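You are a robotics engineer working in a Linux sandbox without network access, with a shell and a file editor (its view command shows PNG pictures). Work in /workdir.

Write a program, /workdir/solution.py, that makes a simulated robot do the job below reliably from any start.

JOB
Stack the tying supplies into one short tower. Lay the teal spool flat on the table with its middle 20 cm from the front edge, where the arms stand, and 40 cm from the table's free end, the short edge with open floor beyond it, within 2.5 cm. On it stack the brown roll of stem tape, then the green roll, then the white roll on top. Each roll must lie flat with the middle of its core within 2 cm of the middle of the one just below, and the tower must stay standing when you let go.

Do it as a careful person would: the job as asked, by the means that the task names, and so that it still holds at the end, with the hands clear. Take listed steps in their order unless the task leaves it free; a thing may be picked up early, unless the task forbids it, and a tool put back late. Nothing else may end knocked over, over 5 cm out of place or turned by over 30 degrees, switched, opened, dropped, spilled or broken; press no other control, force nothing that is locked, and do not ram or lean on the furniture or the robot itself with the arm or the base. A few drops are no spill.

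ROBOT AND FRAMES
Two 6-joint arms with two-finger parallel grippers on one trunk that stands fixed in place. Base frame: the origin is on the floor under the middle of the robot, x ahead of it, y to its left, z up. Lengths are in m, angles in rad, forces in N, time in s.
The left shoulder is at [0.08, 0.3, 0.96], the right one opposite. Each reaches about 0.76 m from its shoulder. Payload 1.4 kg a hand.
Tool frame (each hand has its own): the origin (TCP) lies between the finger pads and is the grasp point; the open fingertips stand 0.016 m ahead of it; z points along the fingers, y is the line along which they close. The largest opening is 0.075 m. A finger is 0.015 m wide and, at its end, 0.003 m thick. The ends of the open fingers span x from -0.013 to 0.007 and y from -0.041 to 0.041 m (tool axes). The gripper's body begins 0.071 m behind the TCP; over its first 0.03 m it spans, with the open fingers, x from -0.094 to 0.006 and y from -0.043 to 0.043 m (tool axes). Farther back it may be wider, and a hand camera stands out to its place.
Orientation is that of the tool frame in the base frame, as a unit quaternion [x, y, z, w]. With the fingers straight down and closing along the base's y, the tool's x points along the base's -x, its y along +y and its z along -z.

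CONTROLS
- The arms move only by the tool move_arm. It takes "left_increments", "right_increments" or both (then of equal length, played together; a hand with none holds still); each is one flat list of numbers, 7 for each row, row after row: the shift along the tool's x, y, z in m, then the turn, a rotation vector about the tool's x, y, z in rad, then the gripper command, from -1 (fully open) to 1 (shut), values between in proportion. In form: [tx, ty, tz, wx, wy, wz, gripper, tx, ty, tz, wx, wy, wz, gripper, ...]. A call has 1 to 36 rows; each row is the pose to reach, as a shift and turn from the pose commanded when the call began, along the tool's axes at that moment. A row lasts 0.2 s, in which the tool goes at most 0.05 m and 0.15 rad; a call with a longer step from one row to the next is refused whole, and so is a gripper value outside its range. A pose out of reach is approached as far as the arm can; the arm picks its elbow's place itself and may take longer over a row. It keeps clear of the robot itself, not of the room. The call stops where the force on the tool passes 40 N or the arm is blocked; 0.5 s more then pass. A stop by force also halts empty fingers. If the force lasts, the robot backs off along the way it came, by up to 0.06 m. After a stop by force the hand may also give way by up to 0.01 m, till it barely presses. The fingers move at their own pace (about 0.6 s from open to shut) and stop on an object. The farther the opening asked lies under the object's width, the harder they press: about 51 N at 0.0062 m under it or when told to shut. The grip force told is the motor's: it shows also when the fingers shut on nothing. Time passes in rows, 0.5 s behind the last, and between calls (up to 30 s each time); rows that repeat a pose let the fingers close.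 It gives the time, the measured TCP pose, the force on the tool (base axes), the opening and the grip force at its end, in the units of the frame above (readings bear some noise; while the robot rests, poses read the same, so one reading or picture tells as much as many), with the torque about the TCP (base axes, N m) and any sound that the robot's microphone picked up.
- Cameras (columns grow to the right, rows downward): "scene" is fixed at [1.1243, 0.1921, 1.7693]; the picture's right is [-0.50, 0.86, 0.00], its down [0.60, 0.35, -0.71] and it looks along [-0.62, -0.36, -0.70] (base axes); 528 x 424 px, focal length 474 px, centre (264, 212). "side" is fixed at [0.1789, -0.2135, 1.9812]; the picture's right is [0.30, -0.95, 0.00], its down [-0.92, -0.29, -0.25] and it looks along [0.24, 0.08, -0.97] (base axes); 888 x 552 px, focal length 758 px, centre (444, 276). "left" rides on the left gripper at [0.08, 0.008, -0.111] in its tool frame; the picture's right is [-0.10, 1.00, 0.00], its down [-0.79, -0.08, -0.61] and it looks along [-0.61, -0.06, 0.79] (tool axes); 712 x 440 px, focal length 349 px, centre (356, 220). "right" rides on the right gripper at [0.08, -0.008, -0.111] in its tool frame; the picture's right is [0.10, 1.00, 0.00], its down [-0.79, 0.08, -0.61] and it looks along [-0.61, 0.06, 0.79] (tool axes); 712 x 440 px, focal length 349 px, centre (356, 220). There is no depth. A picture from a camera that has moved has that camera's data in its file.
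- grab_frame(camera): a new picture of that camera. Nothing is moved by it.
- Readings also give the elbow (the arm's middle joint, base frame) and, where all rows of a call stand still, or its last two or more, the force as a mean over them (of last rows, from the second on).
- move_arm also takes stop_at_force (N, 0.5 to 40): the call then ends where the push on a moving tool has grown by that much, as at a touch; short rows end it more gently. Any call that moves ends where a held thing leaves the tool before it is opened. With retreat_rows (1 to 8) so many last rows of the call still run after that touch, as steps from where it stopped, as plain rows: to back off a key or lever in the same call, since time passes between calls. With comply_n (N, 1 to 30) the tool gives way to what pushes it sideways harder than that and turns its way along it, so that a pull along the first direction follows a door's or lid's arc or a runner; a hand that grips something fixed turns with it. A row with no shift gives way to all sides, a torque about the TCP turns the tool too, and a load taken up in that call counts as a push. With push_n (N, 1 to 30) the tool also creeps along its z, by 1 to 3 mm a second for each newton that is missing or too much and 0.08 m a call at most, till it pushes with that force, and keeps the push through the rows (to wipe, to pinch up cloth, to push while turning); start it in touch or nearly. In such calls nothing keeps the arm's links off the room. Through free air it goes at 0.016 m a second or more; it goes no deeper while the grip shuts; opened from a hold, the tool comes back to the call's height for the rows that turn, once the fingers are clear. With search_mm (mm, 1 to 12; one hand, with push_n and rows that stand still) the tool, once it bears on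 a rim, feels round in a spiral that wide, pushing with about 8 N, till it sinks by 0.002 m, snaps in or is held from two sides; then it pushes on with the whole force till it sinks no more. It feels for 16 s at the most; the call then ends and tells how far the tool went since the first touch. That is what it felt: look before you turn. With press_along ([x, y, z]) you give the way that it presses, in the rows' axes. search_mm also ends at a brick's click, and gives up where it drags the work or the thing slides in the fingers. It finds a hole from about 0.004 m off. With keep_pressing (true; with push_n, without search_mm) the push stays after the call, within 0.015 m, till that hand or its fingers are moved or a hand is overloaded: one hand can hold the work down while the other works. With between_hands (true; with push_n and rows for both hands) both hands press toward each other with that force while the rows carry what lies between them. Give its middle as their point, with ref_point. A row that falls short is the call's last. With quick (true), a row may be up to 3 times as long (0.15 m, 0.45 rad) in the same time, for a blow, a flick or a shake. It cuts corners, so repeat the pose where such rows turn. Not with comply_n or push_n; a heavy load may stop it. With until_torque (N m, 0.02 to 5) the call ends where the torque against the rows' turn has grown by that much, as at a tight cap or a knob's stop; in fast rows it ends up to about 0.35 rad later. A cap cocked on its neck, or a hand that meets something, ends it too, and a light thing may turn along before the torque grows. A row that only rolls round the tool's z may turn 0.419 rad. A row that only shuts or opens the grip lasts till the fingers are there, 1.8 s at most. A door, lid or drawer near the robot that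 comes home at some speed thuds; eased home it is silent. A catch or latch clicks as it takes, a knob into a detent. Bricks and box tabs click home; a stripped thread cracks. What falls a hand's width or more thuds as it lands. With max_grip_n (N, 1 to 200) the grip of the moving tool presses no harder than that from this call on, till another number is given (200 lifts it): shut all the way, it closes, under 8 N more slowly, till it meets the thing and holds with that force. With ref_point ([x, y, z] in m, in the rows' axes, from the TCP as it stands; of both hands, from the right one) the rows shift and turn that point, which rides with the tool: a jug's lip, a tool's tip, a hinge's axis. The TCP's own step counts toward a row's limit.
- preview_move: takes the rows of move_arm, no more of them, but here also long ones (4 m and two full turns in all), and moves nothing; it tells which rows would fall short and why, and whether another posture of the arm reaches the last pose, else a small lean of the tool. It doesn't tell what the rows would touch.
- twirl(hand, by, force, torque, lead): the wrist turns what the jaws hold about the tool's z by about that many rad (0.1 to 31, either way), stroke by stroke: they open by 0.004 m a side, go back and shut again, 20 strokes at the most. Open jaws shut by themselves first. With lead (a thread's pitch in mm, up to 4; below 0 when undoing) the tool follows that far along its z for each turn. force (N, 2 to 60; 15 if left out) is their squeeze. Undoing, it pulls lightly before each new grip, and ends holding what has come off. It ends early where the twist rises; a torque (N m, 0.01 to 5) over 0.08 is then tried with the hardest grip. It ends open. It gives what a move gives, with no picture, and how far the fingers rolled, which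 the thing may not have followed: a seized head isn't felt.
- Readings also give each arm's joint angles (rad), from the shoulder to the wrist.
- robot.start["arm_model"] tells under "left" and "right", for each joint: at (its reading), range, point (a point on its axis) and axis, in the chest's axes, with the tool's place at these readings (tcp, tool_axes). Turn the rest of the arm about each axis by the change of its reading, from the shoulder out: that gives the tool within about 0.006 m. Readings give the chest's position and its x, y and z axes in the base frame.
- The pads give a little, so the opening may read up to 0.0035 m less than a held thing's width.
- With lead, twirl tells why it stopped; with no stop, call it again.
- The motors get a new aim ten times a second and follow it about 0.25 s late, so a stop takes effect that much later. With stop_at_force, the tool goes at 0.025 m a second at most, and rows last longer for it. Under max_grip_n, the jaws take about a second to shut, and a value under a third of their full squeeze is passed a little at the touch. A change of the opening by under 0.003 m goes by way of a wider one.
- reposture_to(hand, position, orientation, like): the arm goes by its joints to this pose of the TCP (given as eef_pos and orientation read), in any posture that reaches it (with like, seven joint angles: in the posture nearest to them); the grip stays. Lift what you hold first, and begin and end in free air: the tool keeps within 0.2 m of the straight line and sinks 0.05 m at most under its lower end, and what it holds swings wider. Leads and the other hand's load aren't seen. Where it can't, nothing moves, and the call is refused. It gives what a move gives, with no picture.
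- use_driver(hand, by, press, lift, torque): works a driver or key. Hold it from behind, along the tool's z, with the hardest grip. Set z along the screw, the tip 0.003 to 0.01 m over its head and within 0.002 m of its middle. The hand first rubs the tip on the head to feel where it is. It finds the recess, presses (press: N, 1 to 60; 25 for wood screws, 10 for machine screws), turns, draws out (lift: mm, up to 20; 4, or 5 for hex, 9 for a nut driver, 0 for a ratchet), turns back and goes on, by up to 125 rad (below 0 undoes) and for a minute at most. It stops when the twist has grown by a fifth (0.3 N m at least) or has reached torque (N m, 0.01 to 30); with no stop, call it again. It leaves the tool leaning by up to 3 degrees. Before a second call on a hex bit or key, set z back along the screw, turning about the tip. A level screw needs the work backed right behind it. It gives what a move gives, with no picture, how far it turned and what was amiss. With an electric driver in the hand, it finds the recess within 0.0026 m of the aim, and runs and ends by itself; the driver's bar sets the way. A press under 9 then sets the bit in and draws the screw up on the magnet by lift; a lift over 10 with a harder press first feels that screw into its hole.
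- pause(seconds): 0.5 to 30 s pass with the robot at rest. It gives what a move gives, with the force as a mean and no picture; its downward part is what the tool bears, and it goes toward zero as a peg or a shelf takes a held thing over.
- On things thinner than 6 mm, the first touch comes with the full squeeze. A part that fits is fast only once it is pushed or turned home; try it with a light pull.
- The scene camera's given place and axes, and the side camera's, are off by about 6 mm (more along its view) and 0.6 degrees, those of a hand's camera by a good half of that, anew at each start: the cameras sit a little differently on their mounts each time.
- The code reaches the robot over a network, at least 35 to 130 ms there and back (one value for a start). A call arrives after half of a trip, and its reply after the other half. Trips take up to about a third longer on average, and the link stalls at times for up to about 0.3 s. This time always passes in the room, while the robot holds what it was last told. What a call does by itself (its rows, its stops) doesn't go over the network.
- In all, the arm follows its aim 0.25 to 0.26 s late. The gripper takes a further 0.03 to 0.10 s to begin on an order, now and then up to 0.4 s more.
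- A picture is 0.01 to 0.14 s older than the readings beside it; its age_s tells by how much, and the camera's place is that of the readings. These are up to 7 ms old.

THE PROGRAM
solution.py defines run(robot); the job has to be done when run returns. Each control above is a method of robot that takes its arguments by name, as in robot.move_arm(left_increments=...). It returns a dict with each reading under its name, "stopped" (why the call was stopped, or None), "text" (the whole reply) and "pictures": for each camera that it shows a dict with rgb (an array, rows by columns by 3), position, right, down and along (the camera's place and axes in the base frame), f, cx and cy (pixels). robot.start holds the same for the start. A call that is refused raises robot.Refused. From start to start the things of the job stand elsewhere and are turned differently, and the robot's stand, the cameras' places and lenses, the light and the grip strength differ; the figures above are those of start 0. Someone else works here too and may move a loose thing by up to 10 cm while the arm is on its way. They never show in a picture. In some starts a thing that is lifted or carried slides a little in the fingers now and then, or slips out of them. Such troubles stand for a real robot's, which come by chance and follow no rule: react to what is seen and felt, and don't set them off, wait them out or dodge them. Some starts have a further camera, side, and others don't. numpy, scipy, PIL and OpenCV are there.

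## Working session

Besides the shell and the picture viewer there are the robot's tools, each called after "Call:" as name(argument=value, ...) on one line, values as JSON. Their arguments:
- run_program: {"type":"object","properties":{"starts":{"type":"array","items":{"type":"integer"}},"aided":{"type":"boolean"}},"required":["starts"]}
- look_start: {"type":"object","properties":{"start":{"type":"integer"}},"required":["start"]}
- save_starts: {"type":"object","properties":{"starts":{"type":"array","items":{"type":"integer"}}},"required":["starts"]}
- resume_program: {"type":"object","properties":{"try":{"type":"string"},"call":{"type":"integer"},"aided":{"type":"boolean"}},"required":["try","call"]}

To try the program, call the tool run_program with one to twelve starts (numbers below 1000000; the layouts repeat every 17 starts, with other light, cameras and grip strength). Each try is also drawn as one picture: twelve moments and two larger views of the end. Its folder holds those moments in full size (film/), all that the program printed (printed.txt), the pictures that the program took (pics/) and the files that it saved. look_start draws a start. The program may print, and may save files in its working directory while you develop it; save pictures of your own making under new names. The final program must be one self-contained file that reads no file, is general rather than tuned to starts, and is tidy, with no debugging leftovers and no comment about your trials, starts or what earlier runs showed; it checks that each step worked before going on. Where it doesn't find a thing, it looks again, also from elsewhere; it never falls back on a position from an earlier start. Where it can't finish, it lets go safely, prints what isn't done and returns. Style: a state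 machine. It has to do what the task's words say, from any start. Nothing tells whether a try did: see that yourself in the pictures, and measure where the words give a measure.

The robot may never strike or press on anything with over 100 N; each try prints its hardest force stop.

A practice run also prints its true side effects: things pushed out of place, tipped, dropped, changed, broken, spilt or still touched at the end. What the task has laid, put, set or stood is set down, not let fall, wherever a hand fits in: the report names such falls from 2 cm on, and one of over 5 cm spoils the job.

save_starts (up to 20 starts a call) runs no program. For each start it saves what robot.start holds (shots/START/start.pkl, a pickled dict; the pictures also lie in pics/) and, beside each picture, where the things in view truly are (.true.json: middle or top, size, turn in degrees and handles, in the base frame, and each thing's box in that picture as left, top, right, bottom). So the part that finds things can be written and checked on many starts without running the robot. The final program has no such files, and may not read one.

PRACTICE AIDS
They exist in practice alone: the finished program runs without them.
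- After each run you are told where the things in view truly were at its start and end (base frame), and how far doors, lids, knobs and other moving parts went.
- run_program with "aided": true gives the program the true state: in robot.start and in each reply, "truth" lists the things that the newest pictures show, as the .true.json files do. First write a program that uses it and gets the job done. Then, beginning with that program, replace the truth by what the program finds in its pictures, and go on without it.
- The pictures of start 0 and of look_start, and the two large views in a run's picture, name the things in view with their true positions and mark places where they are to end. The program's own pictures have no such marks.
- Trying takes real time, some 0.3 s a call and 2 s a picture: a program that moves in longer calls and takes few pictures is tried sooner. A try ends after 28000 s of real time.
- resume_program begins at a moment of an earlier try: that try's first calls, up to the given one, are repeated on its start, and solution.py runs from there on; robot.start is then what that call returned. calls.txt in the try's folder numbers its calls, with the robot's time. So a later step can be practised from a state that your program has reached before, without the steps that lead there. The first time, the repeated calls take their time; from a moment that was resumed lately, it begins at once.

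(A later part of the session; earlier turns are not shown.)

```bash
cd /workdir && ls -la . src dev && cat src/a_head.py
```

```text
.:
total 36
drwxr-xr-x  8 agent agent 4096 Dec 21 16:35 .
drwxr-xr-x 22 root  root  4096 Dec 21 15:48 ..
drwxr-xr-x  2 agent agent 4096 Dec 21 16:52 dev
drwxr-xr-x  2 agent agent 4096 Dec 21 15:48 pics
drwxr-xr-x 11 agent agent 4096 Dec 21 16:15 runs
drwxr-xr-x 39 agent agent 4096 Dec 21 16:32 shots
-rw-r--r--  1 agent agent 3119 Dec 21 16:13 solution.py
drwxr-xr-x  2 agent agent 4096 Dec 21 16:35 src
drwxr-xr-x  3 agent agent 4096 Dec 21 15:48 start0

dev:
total 60
drwxr-xr-x 2 agent agent 4096 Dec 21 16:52 .
drwxr-xr-x 8 agent agent 4096 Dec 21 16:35 ..
-rw-r--r-- 1 agent agent 1400 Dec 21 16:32 data.py
-rw-r--r-- 1 agent agent 1430 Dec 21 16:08 exlib.py
-rw-r--r-- 1 agent agent 2173 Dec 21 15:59 kin.py
-rw-r--r-- 1 agent agent  579 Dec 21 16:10 mont.py
-rw-r--r-- 1 agent agent 1625 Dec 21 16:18 t1.py
-rw-r--r-- 1 agent agent 2689 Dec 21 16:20 t2.py
-rw-r--r-- 1 agent agent 2360 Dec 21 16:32 t3.py
-rw-r--r-- 1 agent agent 1028 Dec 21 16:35 t4.py
-rw-r--r-- 1 agent agent  736 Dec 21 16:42 t5.py
-rw-r--r-- 1 agent agent  677 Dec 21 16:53 t6.py
-rw-r--r-- 1 agent agent  829 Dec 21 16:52 t7.py
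-rw-r--r-- 1 agent agent 4548 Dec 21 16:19 vis.py

src:
total 28
drwxr-xr-x 2 agent agent  4096 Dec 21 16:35 .
drwxr-xr-x 8 agent agent  4096 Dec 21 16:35 ..
-rw-r--r-- 1 agent agent  3197 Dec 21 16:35 a_head.py
-rw-r--r-- 1 agent agent 15250 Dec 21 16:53 b_vision.py
"""Stack the tying supplies: the teal spool on its spot, then the brown, green and white roll on it.

The program is a state machine (class Job). The fixed cameras tell where the bench's edges and the
things are; the hand cameras guide every touch, since the hands lie somewhat off their readings.
The spool is wider than the gripper, so it is slid with the shut fingertips in its hole. The rolls
are gripped across, carried low and set down.
"""
from dataclasses import dataclass
from enum import Enum, auto

import cv2
import numpy as np
from scipy import ndimage, sparse
from scipy.sparse.csgraph import dijkstra
from scipy.spatial.transform import Rotation

UP = np.array([0.0, 0.0, 1.0])

# The job.
FROM_FRONT_EDGE = 0.20
FROM_FREE_END = 0.40
STACK_ORDER = ("brown", "green", "white")
SPOT_AIM, SPOT_LIMIT = 0.012, 0.025        # the spool's distance from its spot: aimed for, allowed
CORE_AIM, CORE_LIMIT = 0.011, 0.020        # a roll's offset from the one below: aimed for, allowed
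USUAL_BENCH_HEIGHT = 0.90


@dataclass(frozen=True)
class Shape:
    radius: float
    height: float
    core_radii: tuple
    flange: float = 0.0


SPOOL = Shape(0.052, 0.019, (0.008,), flange=0.0015)
ROLL = Shape(0.033, 0.0127, (0.0127, 0.015))
SHAPES = {"spool": SPOOL, "brown": ROLL, "green": ROLL, "white": ROLL}

# Lightness, red against blue and greenness, as logarithms relative to the bench around the thing.
FACE_TINTS = {"spool": (0.13, -0.39, 0.06), "brown": (-0.37, 0.05, -0.03),
              "green": (-0.35, -0.21, 0.30), "white": (0.43, -0.31, -0.01)}
WALL_TINTS = {"spool": (-0.60, -0.70, 0.17), "brown": (-0.80, 0.21, -0.01),
              "green": (-0.80, -0.09, 0.33), "white": (-0.10, -0.19, -0.01)}


# ---------------------------------------------------------------- geometry

def unit(v):
    return v / np.linalg.norm(v, axis=-1, keepdims=True)


def flat(v):
    """The horizontal part of a vector."""
    return np.asarray(v, float) * (1.0, 1.0, 0.0)


def apart(a, b):
    """The horizontal distance between points."""
    return np.linalg.norm(flat(np.subtract(a, b)), axis=-1)


def at_height(point, z):
    return flat(point) + z * UP


def heading(angle):
    return np.array([np.cos(angle), np.sin(angle), 0.0])


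def turn(rotation_vector):
    return Rotation.from_rotvec(rotation_vector).as_matrix()


def turn_onto(a, b):
    """The shortest rotation that takes unit vector a to unit vector b."""
    axis = np.cross(a, b)
    return turn(axis / max(np.linalg.norm(axis), 1e-9) * angle_between(a, b))


def angle_between(a, b):
    return np.arctan2(np.linalg.norm(np.cross(a, b)), a @ b)


def plane_axes(normal):
    first = unit(np.cross((0.0, 1.0, 0.0), normal))
    return first, np.cross(normal, first)


def compass(normal, count):
    """Unit vectors all round in the plane with this normal."""
    first, second = plane_axes(normal)
    angles = np.linspace(0, 2 * np.pi, count, endpoint=False)[:, None]
    return np.cos(angles) * first + np.sin(angles) * second


def steps(half, step):
    count = int(round(half / step))
    return np.arange(-count, count + 1) * step


def lattice(*axes):
    return np.stack(np.meshgrid(*axes, indexing="ij"), axis=-1)
```

```bash
cd /workdir && cat src/b_vision.py
```

```text
# ---------------------------------------------------------------- pictures

class View:
    """A picture in logarithmic colour, with its camera and a mask of what can't be seen in it."""

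    def __init__(self, picture, origin=None, axes=None):
        given_axes = Rotation.from_matrix([picture["right"], picture["down"], picture["along"]]).as_matrix()
        self.origin = np.array(picture["position"], float) if origin is None else origin
        self.axes = given_axes if axes is None else axes
        self.focal = picture["f"]
        self.centre = np.array([picture["cx"], picture["cy"]]) - 0.5
        self.colour = np.log(cv2.GaussianBlur(np.asarray(picture["rgb"], np.float32), (0, 0), 0.7) + 12.0)
        self.open = np.zeros(self.colour.shape[:2], np.uint8)
        self.open[2:-2, 2:-2] = 1

    def pixels(self, points):
        local = (points - self.origin) @ self.axes.T
        return local[..., :2] / np.maximum(local[..., 2:], 1e-3) * self.focal + self.centre

    def colours(self, pixels):
        return self._lookup(self.colour, pixels, cv2.INTER_LINEAR).reshape(pixels.shape[:-1] + (3,))

    def shows(self, pixels):
        return self._lookup(self.open, pixels, cv2.INTER_NEAREST).reshape(pixels.shape[:-1]) > 0

    @staticmethod
    def _lookup(image, pixels, interpolation):
        table = np.clip(pixels, -1e4, 1e4).reshape(-1, pixels.shape[-2], 2).astype(np.float32)
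        return cv2.remap(image, table, None, interpolation)

    def median_colour(self, points):
        pixels = self.pixels(points.reshape(-1, 3))
        shown = self.shows(pixels)
        return np.median(self.colours(pixels)[shown], axis=0) if shown.sum() >= 4 else np.full(3, np.nan)

    def hide(self, points):
        """Mask the convex body with these corners."""
        hull = cv2.convexHull(np.clip(self.pixels(points), -1e4, 1e4).round().astype(np.int32))
        self.open = cv2.fillConvexPoly(self.open.copy(), hull, 0)

    def slide_to_height(self, point, z):
        """The point at height z that shows at the same pixel."""
        return self.origin + (point - self.origin) * (z - self.origin[2]) / (point[2] - self.origin[2])

    def trace(self, points, tangents):
        """The pixels of points on an outline, and the outline's normals there."""
        pixels = self.pixels(points)
        along = unit(self.pixels(points + 1e-4 * tangents) - pixels + 1e-12)
        return pixels, along[..., ::-1] * (1, -1)

    def best_shift(self, points, tangents, shifts):
        """Which of these shifts lays an outline on the picture's edges best, and how well."""
        normals = self.trace(points, tangents)[1]
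        pixels = self.pixels(points + shifts[:, None])
        contrast = np.linalg.norm(self.colours(pixels + normals) - self.colours(pixels - normals), axis=-1)
        scores = (contrast / (contrast + 0.1) * self.shows(pixels)).mean(axis=1)
        return shifts[scores.argmax()], scores.max()

    def nearest_edges(self, pixels, normals, span):
        """For each pixel, the way along its normal to the likeliest edge, and that edge's contrast."""
        ways = steps(2 * span + 1, 0.5)
        profile = self.colours(pixels[:, None] + normals[:, None] * ways[:, None])
        contrast = np.linalg.norm(profile[:, 2:] - profile[:, :-2], axis=-1)
        before, here, after, ways = contrast[:, :-2], contrast[:, 1:-1], contrast[:, 2:], ways[2:-2]
        peaks = here * ((here >= before) & (here > after))
        best = np.arange(len(pixels)), (peaks / (peaks + 0.06) * np.exp(-0.5 * (ways / span) ** 2)).argmax(axis=1)
        bend = np.minimum(before[best] - 2 * here[best] + after[best], -1e-6)
        fraction = np.clip(0.25 * (before[best] - after[best]) / bend, -0.25, 0.25)
        return ways[best[1]] + fraction, peaks[best] * self.shows(pixels)

    def fit(self, outline, guess, spread, spans):
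        """Move an outline onto the picture's edges.

        outline(values) gives points and tangents; spread says how far each value may stray from
        its guess, and spans how many pixels to search in each round. Returns the values and the
        share of the visible outline that then lies on an edge.
        """
        values, stiffness = np.array(guess, float), np.diag((2.0 / np.asarray(spread, float)) ** 2)
        for span in spans:
            pixels, normals = self.trace(*outline(values))
            ways, contrast = self.nearest_edges(pixels, normals, span)
            slopes = np.stack([((self.pixels(outline(values + nudge)[0]) - pixels) * normals).sum(axis=1)
                               for nudge in 1e-4 * np.eye(len(values))], axis=1) / 1e-4
            change = np.zeros(len(values))
            for scale in (span, span / 2, span / 3):
                weights = contrast / (contrast + 0.06) / (1 + ((ways - slopes @ change) / scale) ** 2) ** 2
                weighted = slopes.T * weights
                change = np.linalg.solve(weighted @ slopes + stiffness,
                                         weighted @ ways + stiffness @ (guess - values))
            values = values + change
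        on_edge = (np.abs(ways - slopes @ change) < 0.8) & (contrast > 0.02)
        return values, on_edge.sum() / max(self.shows(pixels).sum(), 0.4 * len(pixels))


def tint(colour):
    red, green, blue = np.moveaxis(colour, -1, 0)
    return np.stack([(red + green + blue) / 3, red - blue, green - (red + blue) / 2], axis=-1)


# ---------------------------------------------------------------- finding the discs

@dataclass
class Disc:
    """The spool or a roll: the middle of its top face, that face's normal and how well it was seen."""
    shape: Shape
    top: np.ndarray
    normal: np.ndarray
    quality: float = 0.0

    @property
    def bottom(self):
        return self.top - self.shape.height * self.normal

    def corners(self, margin=0.001):
        rim = compass(self.normal, 24) * (self.shape.radius + margin)
        return np.vstack([self.top + rim + margin * self.normal, self.bottom + rim - margin * self.normal])


def disc_outline(view, disc):
    """The circles of a disc that face the camera, as a function of its place and slope."""
    shape, eye = disc.shape, view.origin - disc.top
    circles = [(shape.radius, 0.0, 72), (shape.radius, shape.height, 72)]
    circles += [(radius, 0.0, 32) for radius in shape.core_radii]
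    if shape.flange and shape.flange * view.focal / np.linalg.norm(eye) > 1.5:
        circles.append((shape.radius, shape.flange, 72))
    rows = []
    for radius, depth, count in circles:
        angles = np.linspace(0, 2 * np.pi, count, endpoint=False)
        facing = compass(disc.normal, count) @ eye > 1.5 * radius
        rows += [(radius, depth, angle) for angle in (angles[facing] if depth else angles)]
    radii, depths, angles = np.array(rows).T[:, :, None]

    def outline(values):
        normal = unit(np.append(values[3:], 1.0))
        first, second = plane_axes(normal)
        outward = np.cos(angles) * first + np.sin(angles) * second
        return values[:3] + radii * outward - depths * normal, np.cross(normal, outward)

    return outline, np.append(disc.top, disc.normal[:2] / disc.normal[2])


def fit_disc(view, disc, spread, slope_spread, spans):
    outline, guess = disc_outline(view, disc)
    values, quality = view.fit(outline, guess, (*spread, slope_spread, slope_spread), spans)
    return Disc(disc.shape, values[:3], unit(np.append(values[3:], 1.0)), quality)


def fit_near_disc(view, disc):
    """The whole pose of a disc close to a hand's camera."""
    fits = [fit_disc(view, disc, (0.05, 0.05, 0.05), 0.3, spans)
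            for spans in ((8, 6, 4, 3, 2, 2, 1.5, 1.5), (3, 3, 2, 2, 1.5, 1.5))]
    return max(fits, key=lambda fitted: fitted.quality)


def fit_far_disc(view, disc, height_spread=1e-4):
    """The place of a disc that is taken to lie flat."""
    return fit_disc(view, disc, (0.1, 0.1, height_spread), 1e-4, (1.5, 1.5, 1, 1))


def circle_kernel(radius, step, width):
    way = steps(radius + 3 * width, step)
    spots = way[None, :] + 1j * way[:, None]
    weights = np.exp(-0.5 * ((np.abs(spots) - radius) / width) ** 2)
    return weights / weights.sum() * np.exp(2j * np.angle(spots))


def round_things(view, shape, middle, normal, half, with_core=True, step=0.0015, width=0.002):
    """Discs whose top faces lie in this plane, found by edges that run round in circles."""
    first, second = plane_axes(normal)
    way = steps(half + shape.radius, step)
    plane = middle + way[None, :, None] * first + way[:, None, None] * second
    pixels = view.pixels(plane)
    image = view.colours(pixels)
    slope = (cv2.Sobel(image, cv2.CV_32F, 1, 0) + 1j * cv2.Sobel(image, cv2.CV_32F, 0, 1)) / 8
    strength = cv2.GaussianBlur((np.abs(slope) ** 2).sum(axis=2), (0, 0), width / step)
    grain = ((slope ** 2).sum(axis=2) * view.shows(pixels) / (strength + 0.02 ** 2)).astype(np.complex64)
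    radii = (shape.radius, np.mean(shape.core_radii)) if with_core else (shape.radius,)
    score = 1.0
    for radius in radii:
        kernel = circle_kernel(radius, step, width)
        match = cv2.filter2D(grain.real, -1, kernel.real) + cv2.filter2D(grain.imag, -1, kernel.imag)
        score = score * np.maximum(match, 0) ** (1 / len(radii))
    peaks = (score > 0.25) & (score == ndimage.maximum_filter(score, int(0.02 / step)))
    peaks &= np.linalg.norm(plane - middle, axis=2) < half
    return [Disc(shape, top, normal, quality) for top, quality in zip(plane[peaks], score[peaks])]


def bench_colour_around(view, foot):
    ring = compass(UP, 48)
    return view.median_colour(np.array([foot + radius * ring for radius in (0.06, 0.075, 0.09)]))


def kind_of(view, disc, bench_colour, near=False):
    """Which thing a disc is by its colour (or None), and by how much that colour misses.

    From afar the wall is only a pixel or two high; from near, at a slant, the face may glare.
    """
    ring = compass(disc.normal, 48)
    facing = ring[np.argsort(ring @ (disc.top - view.origin))[:16]]
    face = tint(view.median_colour(disc.top + (disc.shape.radius - 0.008) * ring) - bench_colour)
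    wall = tint(view.median_colour((disc.top + disc.bottom) / 2 + disc.shape.radius * facing) - bench_colour)
    face_leeway, wall_leeway = (((0.5, 0.25, 0.2), (0.35, 0.14, 0.07)) if near else
                                ((0.15, 0.08, 0.06), (0.8, 0.25, 0.12)))
    misses = {kind: np.linalg.norm(np.nan_to_num([(face - FACE_TINTS[kind]) / face_leeway,
                                                  (wall - WALL_TINTS[kind]) / wall_leeway], nan=1.5))
              for kind, shape in SHAPES.items() if shape == disc.shape}
    kind = min(misses, key=misses.get)
    return (kind if misses[kind] < 4.5 else None), misses[kind]


def find_far_discs(view, middle, half=0.5):
    """The things that a camera shows from afar, each taken to lie on the bench around middle."""
    found, merits = {}, {}
    for shape in (SPOOL, ROLL):
        for rough in round_things(view, shape, middle + shape.height * UP, UP, half, with_core=shape == ROLL):
            disc = fit_far_disc(view, rough)
            disc.quality = min(disc.quality, rough.quality)
            kind, miss = kind_of(view, disc, bench_colour_around(view, disc.bottom))
            merit = disc.quality - 0.1 * miss
            if kind and disc.quality > 0.35 and merit > merits.get(kind, 0.15):
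                found[kind], merits[kind] = disc, merit
    return found


# ---------------------------------------------------------------- finding the bench

def like_bench(colours, bench_colour):
    return (np.abs(tint(colours - bench_colour)) < (0.5, 0.2, 0.06)).all(axis=-1)


def find_edge(view, inside, angles, along, reach, least_length):
    """The first long straight border met on going outward over the bench from the point inside.

    Tries the given directions outward; along gives the stretch of the border to examine, to the
    left of that direction. Returns the direction's angle and the distance, or None.
    """
    ways, spacing = np.arange(0.0, reach, 0.002), abs(along[1] - along[0])
    bench_colour = bench_colour_around(view, inside)
    merits = np.zeros((len(angles), len(ways) - 4))
    for row, angle in enumerate(angles):
        points = inside + ways[:, None, None] * heading(angle) + along[:, None] * heading(angle + np.pi / 2)
        pixels = view.pixels(points)
        colours, shown = ndimage.uniform_filter1d(view.colours(pixels), 5, axis=1), view.shows(pixels)
        usable = ndimage.minimum_filter1d(shown[:-4] & shown[4:], 5, axis=1)
        usable &= np.roll(like_bench(colours[:-4], bench_colour), 3, axis=0)
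        contrast = np.linalg.norm(colours[4:] - colours[:-4], axis=2)
        lengthwise = np.linalg.norm(np.gradient(colours[2:-2], axis=1), axis=2) * 0.008 / spacing
        sharp = usable & (contrast == ndimage.maximum_filter1d(contrast, 5, axis=0))
        sharp &= contrast > np.maximum(0.06, 3 * ndimage.uniform_filter(lengthwise, 3))
        count = ndimage.maximum_filter1d(sharp, 3, axis=0).sum(axis=1)
        enough = (count * spacing > least_length) & (count > 0.5 * usable.sum(axis=1))
        merits[row] = enough * (np.minimum(contrast, 0.15) * sharp).sum(axis=1)
    best = merits.max(axis=0)
    peaks = np.flatnonzero((best > 0) & (best == ndimage.maximum_filter1d(best, 5)))
    if not len(peaks):
        return None
    peaks = peaks[ways[peaks] < ways[peaks[0]] + 0.04]
    first = peaks[best[peaks] > 0.6 * best[peaks].max()][0]

    def outline(values):
        tangent = heading(values[0] + np.pi / 2)
        return inside + values[1] * heading(values[0]) + along[:, None] * tangent, np.tile(tangent, (len(along), 1))

    guess = np.array([angles[merits[:, first].argmax()], ways[first + 2]])
    return view.fit(outline, guess, (0.03, 0.005), (1.5, 1, 1))[0]


def bench_ends_at(view, inside, edge, along):
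    """Whether the bench's colour is gone for good beyond this border."""
    axes = [heading(edge[0]), heading(edge[0] + np.pi / 2)]
    bench = view.median_colour(inside + lattice(edge[1] - np.arange(0.01, 0.05, 0.01), along) @ axes)
    pixels = view.pixels(inside + lattice(edge[1] + np.arange(0.01, 0.2, 0.01), along) @ axes)
    alike = (np.abs(tint(view.colours(pixels) - bench)) < (0.2, 0.05, 0.04)).all(axis=-1)
    return alike[view.shows(pixels)].sum() < 0.25 * view.shows(pixels).sum()


def measure_bench(view, foot):
    """How a point on the bench lies to its edges: (forward angle, way to the front, way to the end).

    The way to the free end is measured to the left, so it is negative for an end on the right.
    What the picture doesn't show is NaN.
    """
    front = find_edge(view, foot, np.pi + np.radians(steps(15, 0.5)), np.arange(-0.1, 0.45, 0.005), 0.45, 0.15)
    if front is None:
        return np.full(3, np.nan)
    forward, to_front = front[0] - np.pi, front[1]
    for side in (1, -1):
        stretch = -side * (np.arange(0.01, 0.35, 0.004) - to_front)
        end = find_edge(view, foot, forward + side * np.pi / 2 + np.radians(steps(2, 0.5)), stretch, 0.7, 0.08)
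        if end is not None and bench_ends_at(view, foot, end, stretch):
            return np.array([forward, to_front, side * end[1]])
    return np.array([forward, to_front, np.nan])
```

```bash
cd /workdir && cat dev/kin.py dev/exlib.py dev/data.py dev/t2.py solution.py; cat dev/mont.py
```

```text
import numpy as np, pickle
from scipy.spatial.transform import Rotation as Rot
class Chain:
    def __init__(s, m, chest):
        keep=[i for i,a in enumerate(m['axis']) if np.linalg.norm(a)>0.5]
        s.keep=keep
        s.at=np.array(m['at'])[keep]; s.rng=np.array(m['range'])[keep]
        s.pt=np.array(m['point'])[keep]+chest; ax=np.array(m['axis'])[keep]; s.ax=ax/np.linalg.norm(ax,axis=1)[:,None]
        s.tcp=np.array(m['tcp'])+chest; s.R=Rot.from_matrix(np.array(m['tool_axes']).T).as_matrix()
    def fk(s,q):
        R=np.eye(3); t=np.zeros(3); P=[];A=[]
        for i in range(6):
            P.append(R@s.pt[i]+t); A.append(R@s.ax[i])
            Ri=Rot.from_rotvec(s.ax[i]*(q[i]-s.at[i])).as_matrix()
            t=t+R@(s.pt[i]-Ri@s.pt[i]); R=R@Ri
        return R@s.tcp+t, R@s.R, np.array(P), np.array(A)
    def ik(s,p,R,q=None):
        q=s.at.copy() if q is None else q.copy()
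        lo=s.rng[:,0].copy(); lo[2]=0.26
        for it in range(80):
            p0,R0,P,A=s.fk(q)
            e=np.r_[p-p0,0.3*Rot.from_matrix(R@R0.T).as_rotvec()]
            if np.linalg.norm(e)<1e-4: break
            J=np.vstack([np.cross(A,p0-P).T,0.3*A.T])
            dq=J.T@np.linalg.solve(J@J.T+1e-4*np.eye(6),e)
            dq*=min(1,0.4/np.abs(dq).max())
            q=np.clip(q+dq,lo,s.rng[:,1])
        return q,np.linalg.norm(e)
def ori(yaw,tilt):
    return Rot.from_euler('z',yaw).as_matrix()@Rot.from_euler('y',-tilt).as_matrix()@np.diag([-1.,1,-1])
if __name__=='__main__':
    s=pickle.load(open('shots/0/start.pkl','rb'))
    c=Chain(s['arm_model']['left'],np.array(s['chest position']))
    print(ori(0,0.5).round(2))
    for z in (0.912,0.96,1.0):
      print('z',z)
      for tilt in (0,15,25,30,35,40,45,50,55,60):
        out=[]
        for yaw in (0,20,40,60,90):
            R=ori(np.radians(yaw),np.radians(tilt)); q=None; ok=[]
            for r in np.arange(0.2,0.8,0.005):
                q,e=c.ik(np.array([0.06+r,0.3,z]),R,q)
                if e<5e-4: ok.append(r)
            out.append(f'{min(ok):.3f}-{max(ok):.3f}' if ok else '-')
        print(tilt,out,'cam h',round(-0.08*np.sin(np.radians(tilt))+0.111*np.cos(np.radians(tilt)),3))
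import numpy as np, pickle, time
from scipy.spatial.transform import Rotation as Rot
def ori(yaw,tilt):
    return Rot.from_euler('z',yaw).as_matrix()@Rot.from_euler('y',-tilt).as_matrix()@np.diag([-1.,1,-1])
class A:
    def __init__(s,robot,side):
        s.r=robot; s.side=side; s.last=robot.start; s.cp=s.p.copy(); s.cR=s.R.copy(); s.g=-1
        s.j1=np.array([0.06,0.3 if side=='left' else -0.3])
    @property
    def p(s): return np.array(s.last[s.side+'_eef_pos'])
    @property
    def R(s): return Rot.from_quat(s.last[s.side+'_orientation']).as_matrix()
    def az(s,p): d=np.array(p[:2])-s.j1; return np.arctan2(d[1],d[0])
    def cmd(s,p,R=None,g=None,step=0.03,hold=0,tag='',**kw):
        R=s.cR if R is None else R
        if g is not None: s.g=g
        d=s.cR.T@(np.array(p)-s.cp); w=Rot.from_matrix(s.cR.T@R).as_rotvec()
        n=int(max(1,np.ceil(np.linalg.norm(d)/step),np.ceil(np.linalg.norm(w)/0.12)))
        rows=[]
        for k in list(range(1,n+1))+[n]*hold: rows+=[*(d*k/n),*(w*k/n),s.g]
        s.last=s.r.move_arm(**{s.side+'_increments':[float(x) for x in rows]},**kw)
        s.cp=np.array(p,float); s.cR=R
        L=s.last
        print(tag,'t',L['time_s'],'cmd',s.cp.round(4),'err mm',((s.p-s.cp)*1e3).round(1),'deg',np.degrees(Rot.from_matrix(s.R@s.cR.T).as_rotvec()).round(1),'F',L[s.side+'_contact_force'],'op',L[s.side+'_opening'],L[s.side+'_gripper_force'],L['stopped'])
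        return L
import pickle, glob, json, numpy as np
KINDS=['spool','brown','green','white']
def label(things):
    out={}; tapes=[t for t in things if t['name']=='stem tape']
    for t in things:
        if t['name']=='trim spool': out['spool']=t
    if len(tapes)==3:
        for k,t in zip(KINDS[1:],tapes): out[k]=t
    for t in things:
        if t['name']=='bouquet table': out['table']=t
    return out
def fixed():
    for i in sorted(int(d.split('/')[-1]) for d in glob.glob('/workdir/shots/*')):
        s=pickle.load(open(f'/workdir/shots/{i}/start.pkl','rb'))
        T=label(json.load(open(f'/workdir/shots/{i}/pics/000_scene.true.json'))['things'])
        for c in [c for c in ('scene','side') if c in s['pictures']]:
            p=dict(s['pictures'][c]); p['cam']=c; p['id']=f's{i}{c}'; p['T']=T; yield p
    for p in logged():
        if p['cam'] in ('scene','side'): yield p
def logged():
    for f in sorted(glob.glob('/workdir/runs/003_*/log.pkl')):
        log=pickle.load(open(f,'rb')); T0=label(log[1]['truth']); T1=label(log[-1]['truth'])
        for j,p in enumerate(log):
            T=dict(T0)
            for k in KINDS:
                if k in T1 and any(t.get('centre')==T1[k]['centre'] for t in p['truth']): T[k]=T1[k]
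            p['T']=T; p['id']=f.split('/')[-2][9:]+f"_{j}{p['cam']}{p['tag']}"; yield p
def hand():
    return [p for p in logged() if p['cam'] in('left','right')]
import sys,time; sys.path.insert(0,'/workdir/dev')
from data import *; from vis import *
from scipy.optimize import least_squares
H=hand()
def model(m,op):
    xf,xb,sb,th,so=m
    pts=[];tan=[]
    for s in (-1,1):
        for a,b,n in (((xb,0,0.016),(xb-sb*0.03,0,-0.014),14),((xf,0,0.016),(xb,0,0.016),5),((xf,th,0.016),(xf,th+so*0.017,-0.001),14),((xf,0.0003,0.016),(xf,th-0.0003,0.016),3)):
            a=np.array(a);b=np.array(b)
            for t in (np.arange(n)+0.5)/n:
                q=a+(b-a)*t; pts.append([q[0],s*(op/2+q[1]),q[2]]); tan.append((b-a)*[1,s,1])
    return np.array(pts),unit(np.array(tan))
def meas(v,p,m,d,span):
    P,T=model(m,p['opening']); W=p['tcp']+(P+d)@p['R'].T
    uv=v.pixel(W); nr=unit(v.pixel(W+1e-4*T@p['R'].T)-uv)[:,::-1]*[1,-1]
    s=np.arange(-2*span-1,2*span+1.01,0.5); prof=v.sample(uv[:,None]+nr[:,None]*s[:,None])
    g=np.linalg.norm(prof[:,2:]-prof[:,:-2],axis=2); s=s[1:-1]
    peak=(g[:,1:-1]>=g[:,:-2])&(g[:,1:-1]>g[:,2:]); q=g/(g+0.06)
    j=(peak*q[:,1:-1]*np.exp(-0.5*(s[1:-1]/span)**2)).argmax(1)+1; i=np.arange(len(j))
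    off=s[j]+0.25*(g[i,j-1]-g[i,j+1])/np.minimum(g[i,j-1]-2*g[i,j]+g[i,j+1],-1e-6)*peak[i,j-1]
    return uv+nr*off[:,None],nr,q[i,j]*peak[i,j-1]
def coarse(v,p,m):
    P,T=model(m,p['opening']); W=p['tcp']+P@p['R'].T
    uv=v.pixel(W); nr=unit(v.pixel(W+1e-4*T@p['R'].T)-uv)[:,::-1]*[1,-1]
    t=np.arange(-0.008,0.0081,0.0005); D=np.stack(np.meshgrid(t,t,np.arange(-0.008,0.0081,0.002)),-1).reshape(-1,3)@v.axes
    U=v.pixel(W+D[:,None]); g=np.linalg.norm(v.sample(U+nr)-v.sample(U-nr),axis=2); S=(g/(g+0.1)).mean(1)
    return D[S.argmax()]@p['R']
m=np.array([0.006,-0.006,0.6,0.003,0.2]); V=[View(p) for p in H]
D=np.array([coarse(v,p,m) for v,p in zip(V,H)])
for span in (3,2,2,1.5,1.5):
    M=[meas(v,p,m,d,span) for v,p,d in zip(V,H,D)]
    def r1(k,m,d):
        p=H[k]; P,_=model(m,p['opening']); u,nr,w=M[k]
        return ((V[k].pixel(p['tcp']+(P+d)@p['R'].T)-u)*nr).sum(1)*w
    for it in range(2):
        D=np.array([least_squares(lambda d:r1(k,m,d*1e-3),D[k]*1e3,loss='cauchy',f_scale=0.5).x*1e-3 for k in range(len(H))])
        m=least_squares(lambda mm:np.concatenate([r1(k,mm,D[k]) for k in range(0,len(H),2)]),m,loss='cauchy',f_scale=0.5,x_scale=[1e-3,1e-3,.1,1e-3,.1]).x
    print(m.round(4),np.median(np.abs(np.concatenate([r1(k,m,D[k]) for k in range(len(H))]))).round(2),(D.mean(0)*1e3).round(1))
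    if span>1.5: D=np.array([coarse(v,p,m) for v,p in zip(V,H)])
G={}
for p,d,v in zip(H,D,V): G.setdefault((p['id'].split('_')[0],p['cam']),[]).append(np.r_[d,p['R'].T@(v.origin-p['tcp'])]*1e3)
for k,g in G.items(): g=np.array(g); print(k,np.median(g,0).round(1),g[:,:3].std(0).round(1))
import numpy as np, pickle, time
from scipy.spatial.transform import Rotation as Rot
def ori(yaw,tilt):
    return Rot.from_euler('z',yaw).as_matrix()@Rot.from_euler('y',-tilt).as_matrix()@np.diag([-1.,1,-1])
class A:
    def __init__(s,robot,side):
        s.r=robot; s.side=side; s.last=robot.start; s.cp=s.p.copy(); s.cR=s.R.copy(); s.g=-1
        s.j1=np.array([0.06,0.3 if side=='left' else -0.3])
    @property
    def p(s): return np.array(s.last[s.side+'_eef_pos'])
    @property
    def R(s): return Rot.from_quat(s.last[s.side+'_orientation']).as_matrix()
    def az(s,p): d=np.array(p[:2])-s.j1; return np.arctan2(d[1],d[0])
    def cmd(s,p,R=None,g=None,step=0.03,hold=0,tag='',**kw):
        R=s.cR if R is None else R
        if g is not None: s.g=g
        d=s.cR.T@(np.array(p)-s.cp); w=Rot.from_matrix(s.cR.T@R).as_rotvec()
        n=int(max(1,np.ceil(np.linalg.norm(d)/step),np.ceil(np.linalg.norm(w)/0.12)))
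        rows=[]
        for k in list(range(1,n+1))+[n]*hold: rows+=[*(d*k/n),*(w*k/n),s.g]
        s.last=s.r.move_arm(**{s.side+'_increments':[float(x) for x in rows]},**kw)
        s.cp=np.array(p,float); s.cR=R
        L=s.last
        print(tag,'t',L['time_s'],'cmd',s.cp.round(4),'err mm',((s.p-s.cp)*1e3).round(1),'deg',np.degrees(Rot.from_matrix(s.R@s.cR.T).as_rotvec()).round(1),'F',L[s.side+'_contact_force'],'op',L[s.side+'_opening'],L[s.side+'_gripper_force'],L['stopped'])
        return L
import builtins
def run(robot):
    global print
    print=lambda *a,**k:None
    log=[]; st={'T':robot.start['truth']}
    arms={s:A(robot,s) for s in ('left','right')}
    def snap(c,tag=''):
        r=robot.grab_frame(camera=c); p=dict(r['pictures'][c]); p['cam']=c; p['tag']=tag; p['truth']=r['truth']
        if c in arms: p['tcp']=arms[c].p; p['R']=arms[c].R; p['opening']=arms[c].last[c+'_opening']
        log.append(p); return r['truth']
    def park(a):
        sg=1 if a.side=='left' else -1
        az=sg*np.radians(40)
        a.cmd([*(a.j1+0.27*np.array([np.cos(az),np.sin(az)])),1.03],ori(az,np.radians(30)),step=0.045)
    for a in arms.values():
        a.cmd([a.cp[0]-0.01,a.cp[1],max(0.99,a.cp[2])]); park(a)
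    snap('side','park'); T=snap('scene','park')
    items=[t for t in T if t['name'] in('trim spool','stem tape')]
    rng=np.random.default_rng(int(abs(robot.start['left_eef_pos'][0]*1e4+robot.start['right_eef_pos'][1]*1e6)))
    for side,sel in (('left',[0,2,1]),('right',[3,1,2])):
        a=arms[side]
        for k in sel:
            if k>=len(items): continue
            p=np.array(items[k]['centre']); r=np.linalg.norm(p[:2]-a.j1)
            if r>0.62: continue
            tilt=max(rng.uniform(22,44),(r-0.43)/0.0043)
            yaw=a.az(p); u=np.array([np.cos(yaw),np.sin(yaw),0]); R=ori(yaw,np.radians(min(tilt,45)))
            a.cmd(p*[1,1,0]-0.04*u+[0,0,0.975],R,step=0.045); snap(side,'hover%d'%k)
            if rng.random()<0.6:
                a.cmd(p*[1,1,0]-0.025*u+[0,0,0.95],R); snap(side,'low%d'%k)
                a.cmd(p*[1,1,0]-0.04*u+[0,0,0.975],R)
        park(a)
    snap('scene','end')
    pickle.dump(log,open('log.pkl','wb'))
import sys
from PIL import Image, ImageDraw
def mont(files,out,cols=3,w=640):
    ims=[Image.open(f).convert('RGB') for f in files]
    ims=[i.resize((w,int(i.height*w/i.width)),Image.LANCZOS) for i in ims]
    h=max(i.height for i in ims); rows=(len(ims)+cols-1)//cols
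    W=Image.new('RGB',(cols*w,rows*h))
    for k,(i,f) in enumerate(zip(ims,files)):
        ImageDraw.Draw(i).text((4,4),'/'.join(f.split('/')[-3::2]),fill=(255,255,0)); W.paste(i,(k%cols*w,k//cols*h))
    W.save(out)
if __name__=='__main__': mont(sys.argv[4:],sys.argv[1],int(sys.argv[2]),int(sys.argv[3]))
```

View /workdir/start0/pics/000_side.png

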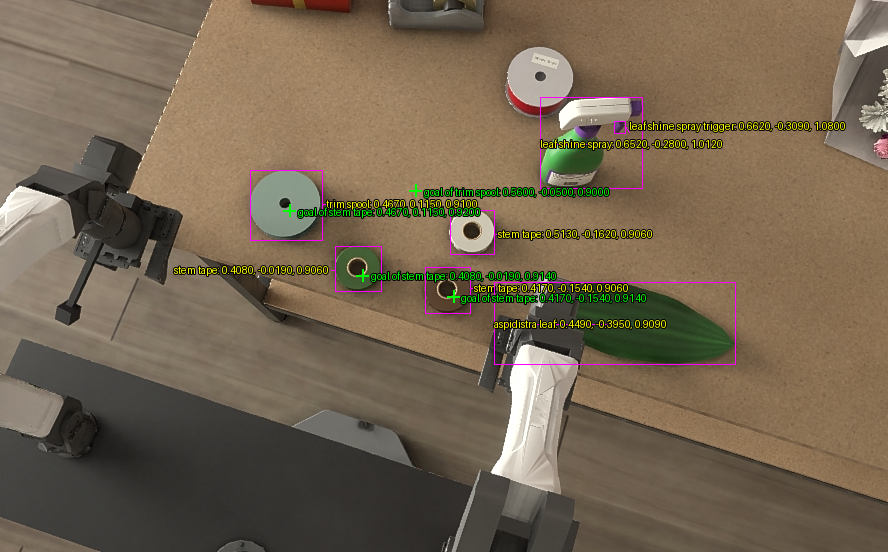

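```bash
cd /workdir && ls runs runs/003_start6 runs/003_start6/pics; cat shots/0/pics/000_side.true.json | head -80; cat dev/t6.py dev/t4.py
```

```text
runs:
002_start0
003_start10
003_start11
003_start14
003_start15
003_start3
003_start5
003_start6
003_start7

runs/003_start6:
calls.txt
film
film.png
log.pkl
pics
printed.txt
solution.py

runs/003_start6/pics:
000_left.json
000_left.png
000_right.json
000_right.png
000_scene.json
000_scene.png
000_side.json
000_side.png
006_side.json
006_side.png
007_scene.json
007_scene.png
009_left.json
009_left.png
011_left.json
011_left.png
013_left.json
013_left.png
017_left.json
017_left.png
021_right.json
021_right.png
023_right.json
023_right.png
026_right.json
026_right.png
028_right.json
028_right.png
032_scene.json
032_scene.png
{"time_s": 0.0, "things": [{"name": "trim spool", "centre": [0.467, 0.115, 0.91], "size": [0.104, 0.104, 0.019], "yaw": -16.0, "tilt": 0, "foot_top_z": [0.9, 0.919], "box": [250, 170, 322, 240]}, {"name": "bouquet table", "top": [0.63, -0.1, 0.9], "size": [0.8, 0.44], "yaw": -90.0}, {"name": "stem tape", "centre": [0.417, -0.154, 0.906], "size": [0.066, 0.066, 0.013], "yaw": 16.0, "tilt": 0, "foot_top_z": [0.9, 0.913], "box": [425, 267, 470, 313]}, {"name": "stem tape", "centre": [0.408, -0.019, 0.906], "size": [0.066, 0.066, 0.013], "yaw": 93.0, "tilt": 0, "foot_top_z": [0.9, 0.913], "box": [335, 246, 381, 291]}, {"name": "stem tape", "centre": [0.513, -0.162, 0.906], "size": [0.066, 0.066, 0.013], "yaw": 95.0, "tilt": 0, "foot_top_z": [0.9, 0.913], "box": [450, 210, 494, 254]}, {"name": "aspidistra leaf", "centre": [0.449, -0.395, 0.909], "size": [0.35, 0.108, 0.019], "yaw": -85.0, "tilt": 0, "foot_top_z": [0.9, 0.919], "box": [494, 282, 735, 364]}, {"name": "leaf shine spray", "centre": [0.652, -0.28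, 1.012], "size": [0.099, 0.052, 0.225], "yaw": 110.0, "tilt": 0, "foot_top_z": [0.9, 1.125], "box": [540, 97, 642, 188]}, {"name": "leaf shine spray trigger", "centre": [0.662, -0.309, 1.08], "handles": [[0.665, -0.315, 1.075]], "moves": "turns", "axis": [0.94, 0.34, 0.0], "pivot": [0.661, -0.305, 1.103], "now": -0.0, "shut_open": [0.0, 20.0], "box": [614, 121, 625, 133]}]}import sys,time,os; sys.path.insert(0,'/workdir/dev')
from data import *
exec(open('/workdir/src/a_head.py').read()+open('/workdir/src/b_vision.py').read())
E=[]
for p in fixed():
    v=View(p); T=p['T']; c=np.array(T['spool']['centre']); tb=T['table']['top']
    F=find_far_discs(v,at_height(c,0.9)-[0,0.15,0],0.25)
    for d in F.values(): v.hide(d.corners(0.006))
    m=measure_bench(v,F['spool'].bottom)
    e=np.array([np.degrees(m[0]),1e3*(m[1]-(c[0]-tb[0]+0.27)),1e3*(m[2]-(tb[1]+0.455-c[1]))]); E.append(e)
    if not (np.abs(e)<[1.2,5,7]).all(): print(p['id'],e.round(1))
E=np.array(E); print(np.nanmedian(E,0),np.nanpercentile(np.abs(E),[50,90,100],axis=0).round(1))
import sys,time; sys.path.insert(0,'/workdir/dev')
from data import *
exec(open('/workdir/src/a_head.py').read()+open('/workdir/src/b_vision.py').read())
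E=[];t0=time.time();Q={}
for p in fixed():
    v=View(p); F=find_far_discs(v,np.array([0.5,0,0.9])); T=p['T']; msg=''
    for k in KINDS:
        if k not in F: msg+=f' no {k}'
        elif k in T:
            Q.setdefault(k,[]).append(F[k].quality)
            if apart(F[k].top,T[k]['centre'])>0.035: msg+=f' wrong {k} {F[k].top.round(2)} {F[k].quality:.2f}'
    if 'spool' in F:
        m=measure_bench(v,F['spool'].bottom); c=T['spool']['centre']; tb=T['table']['top']
        e=np.array([np.degrees(m[0]),1e3*(m[1]-(c[0]-tb[0]+0.27)),1e3*(m[2]-(tb[1]+0.45-c[1]))]); E.append(e)
        if not (np.abs(e)<[1.5,7,7]).all(): msg+=f' bench {e.round(1)}'
    if msg: print(p['id'],msg)
E=np.array(E); print(np.nanmedian(E,0),np.nanpercentile(np.abs(E),[50,90,100],axis=0).round(1),(time.time()-t0)/len(E))
print({k:np.percentile(q,[0,10,50]).round(2) for k,q in Q.items()})
```

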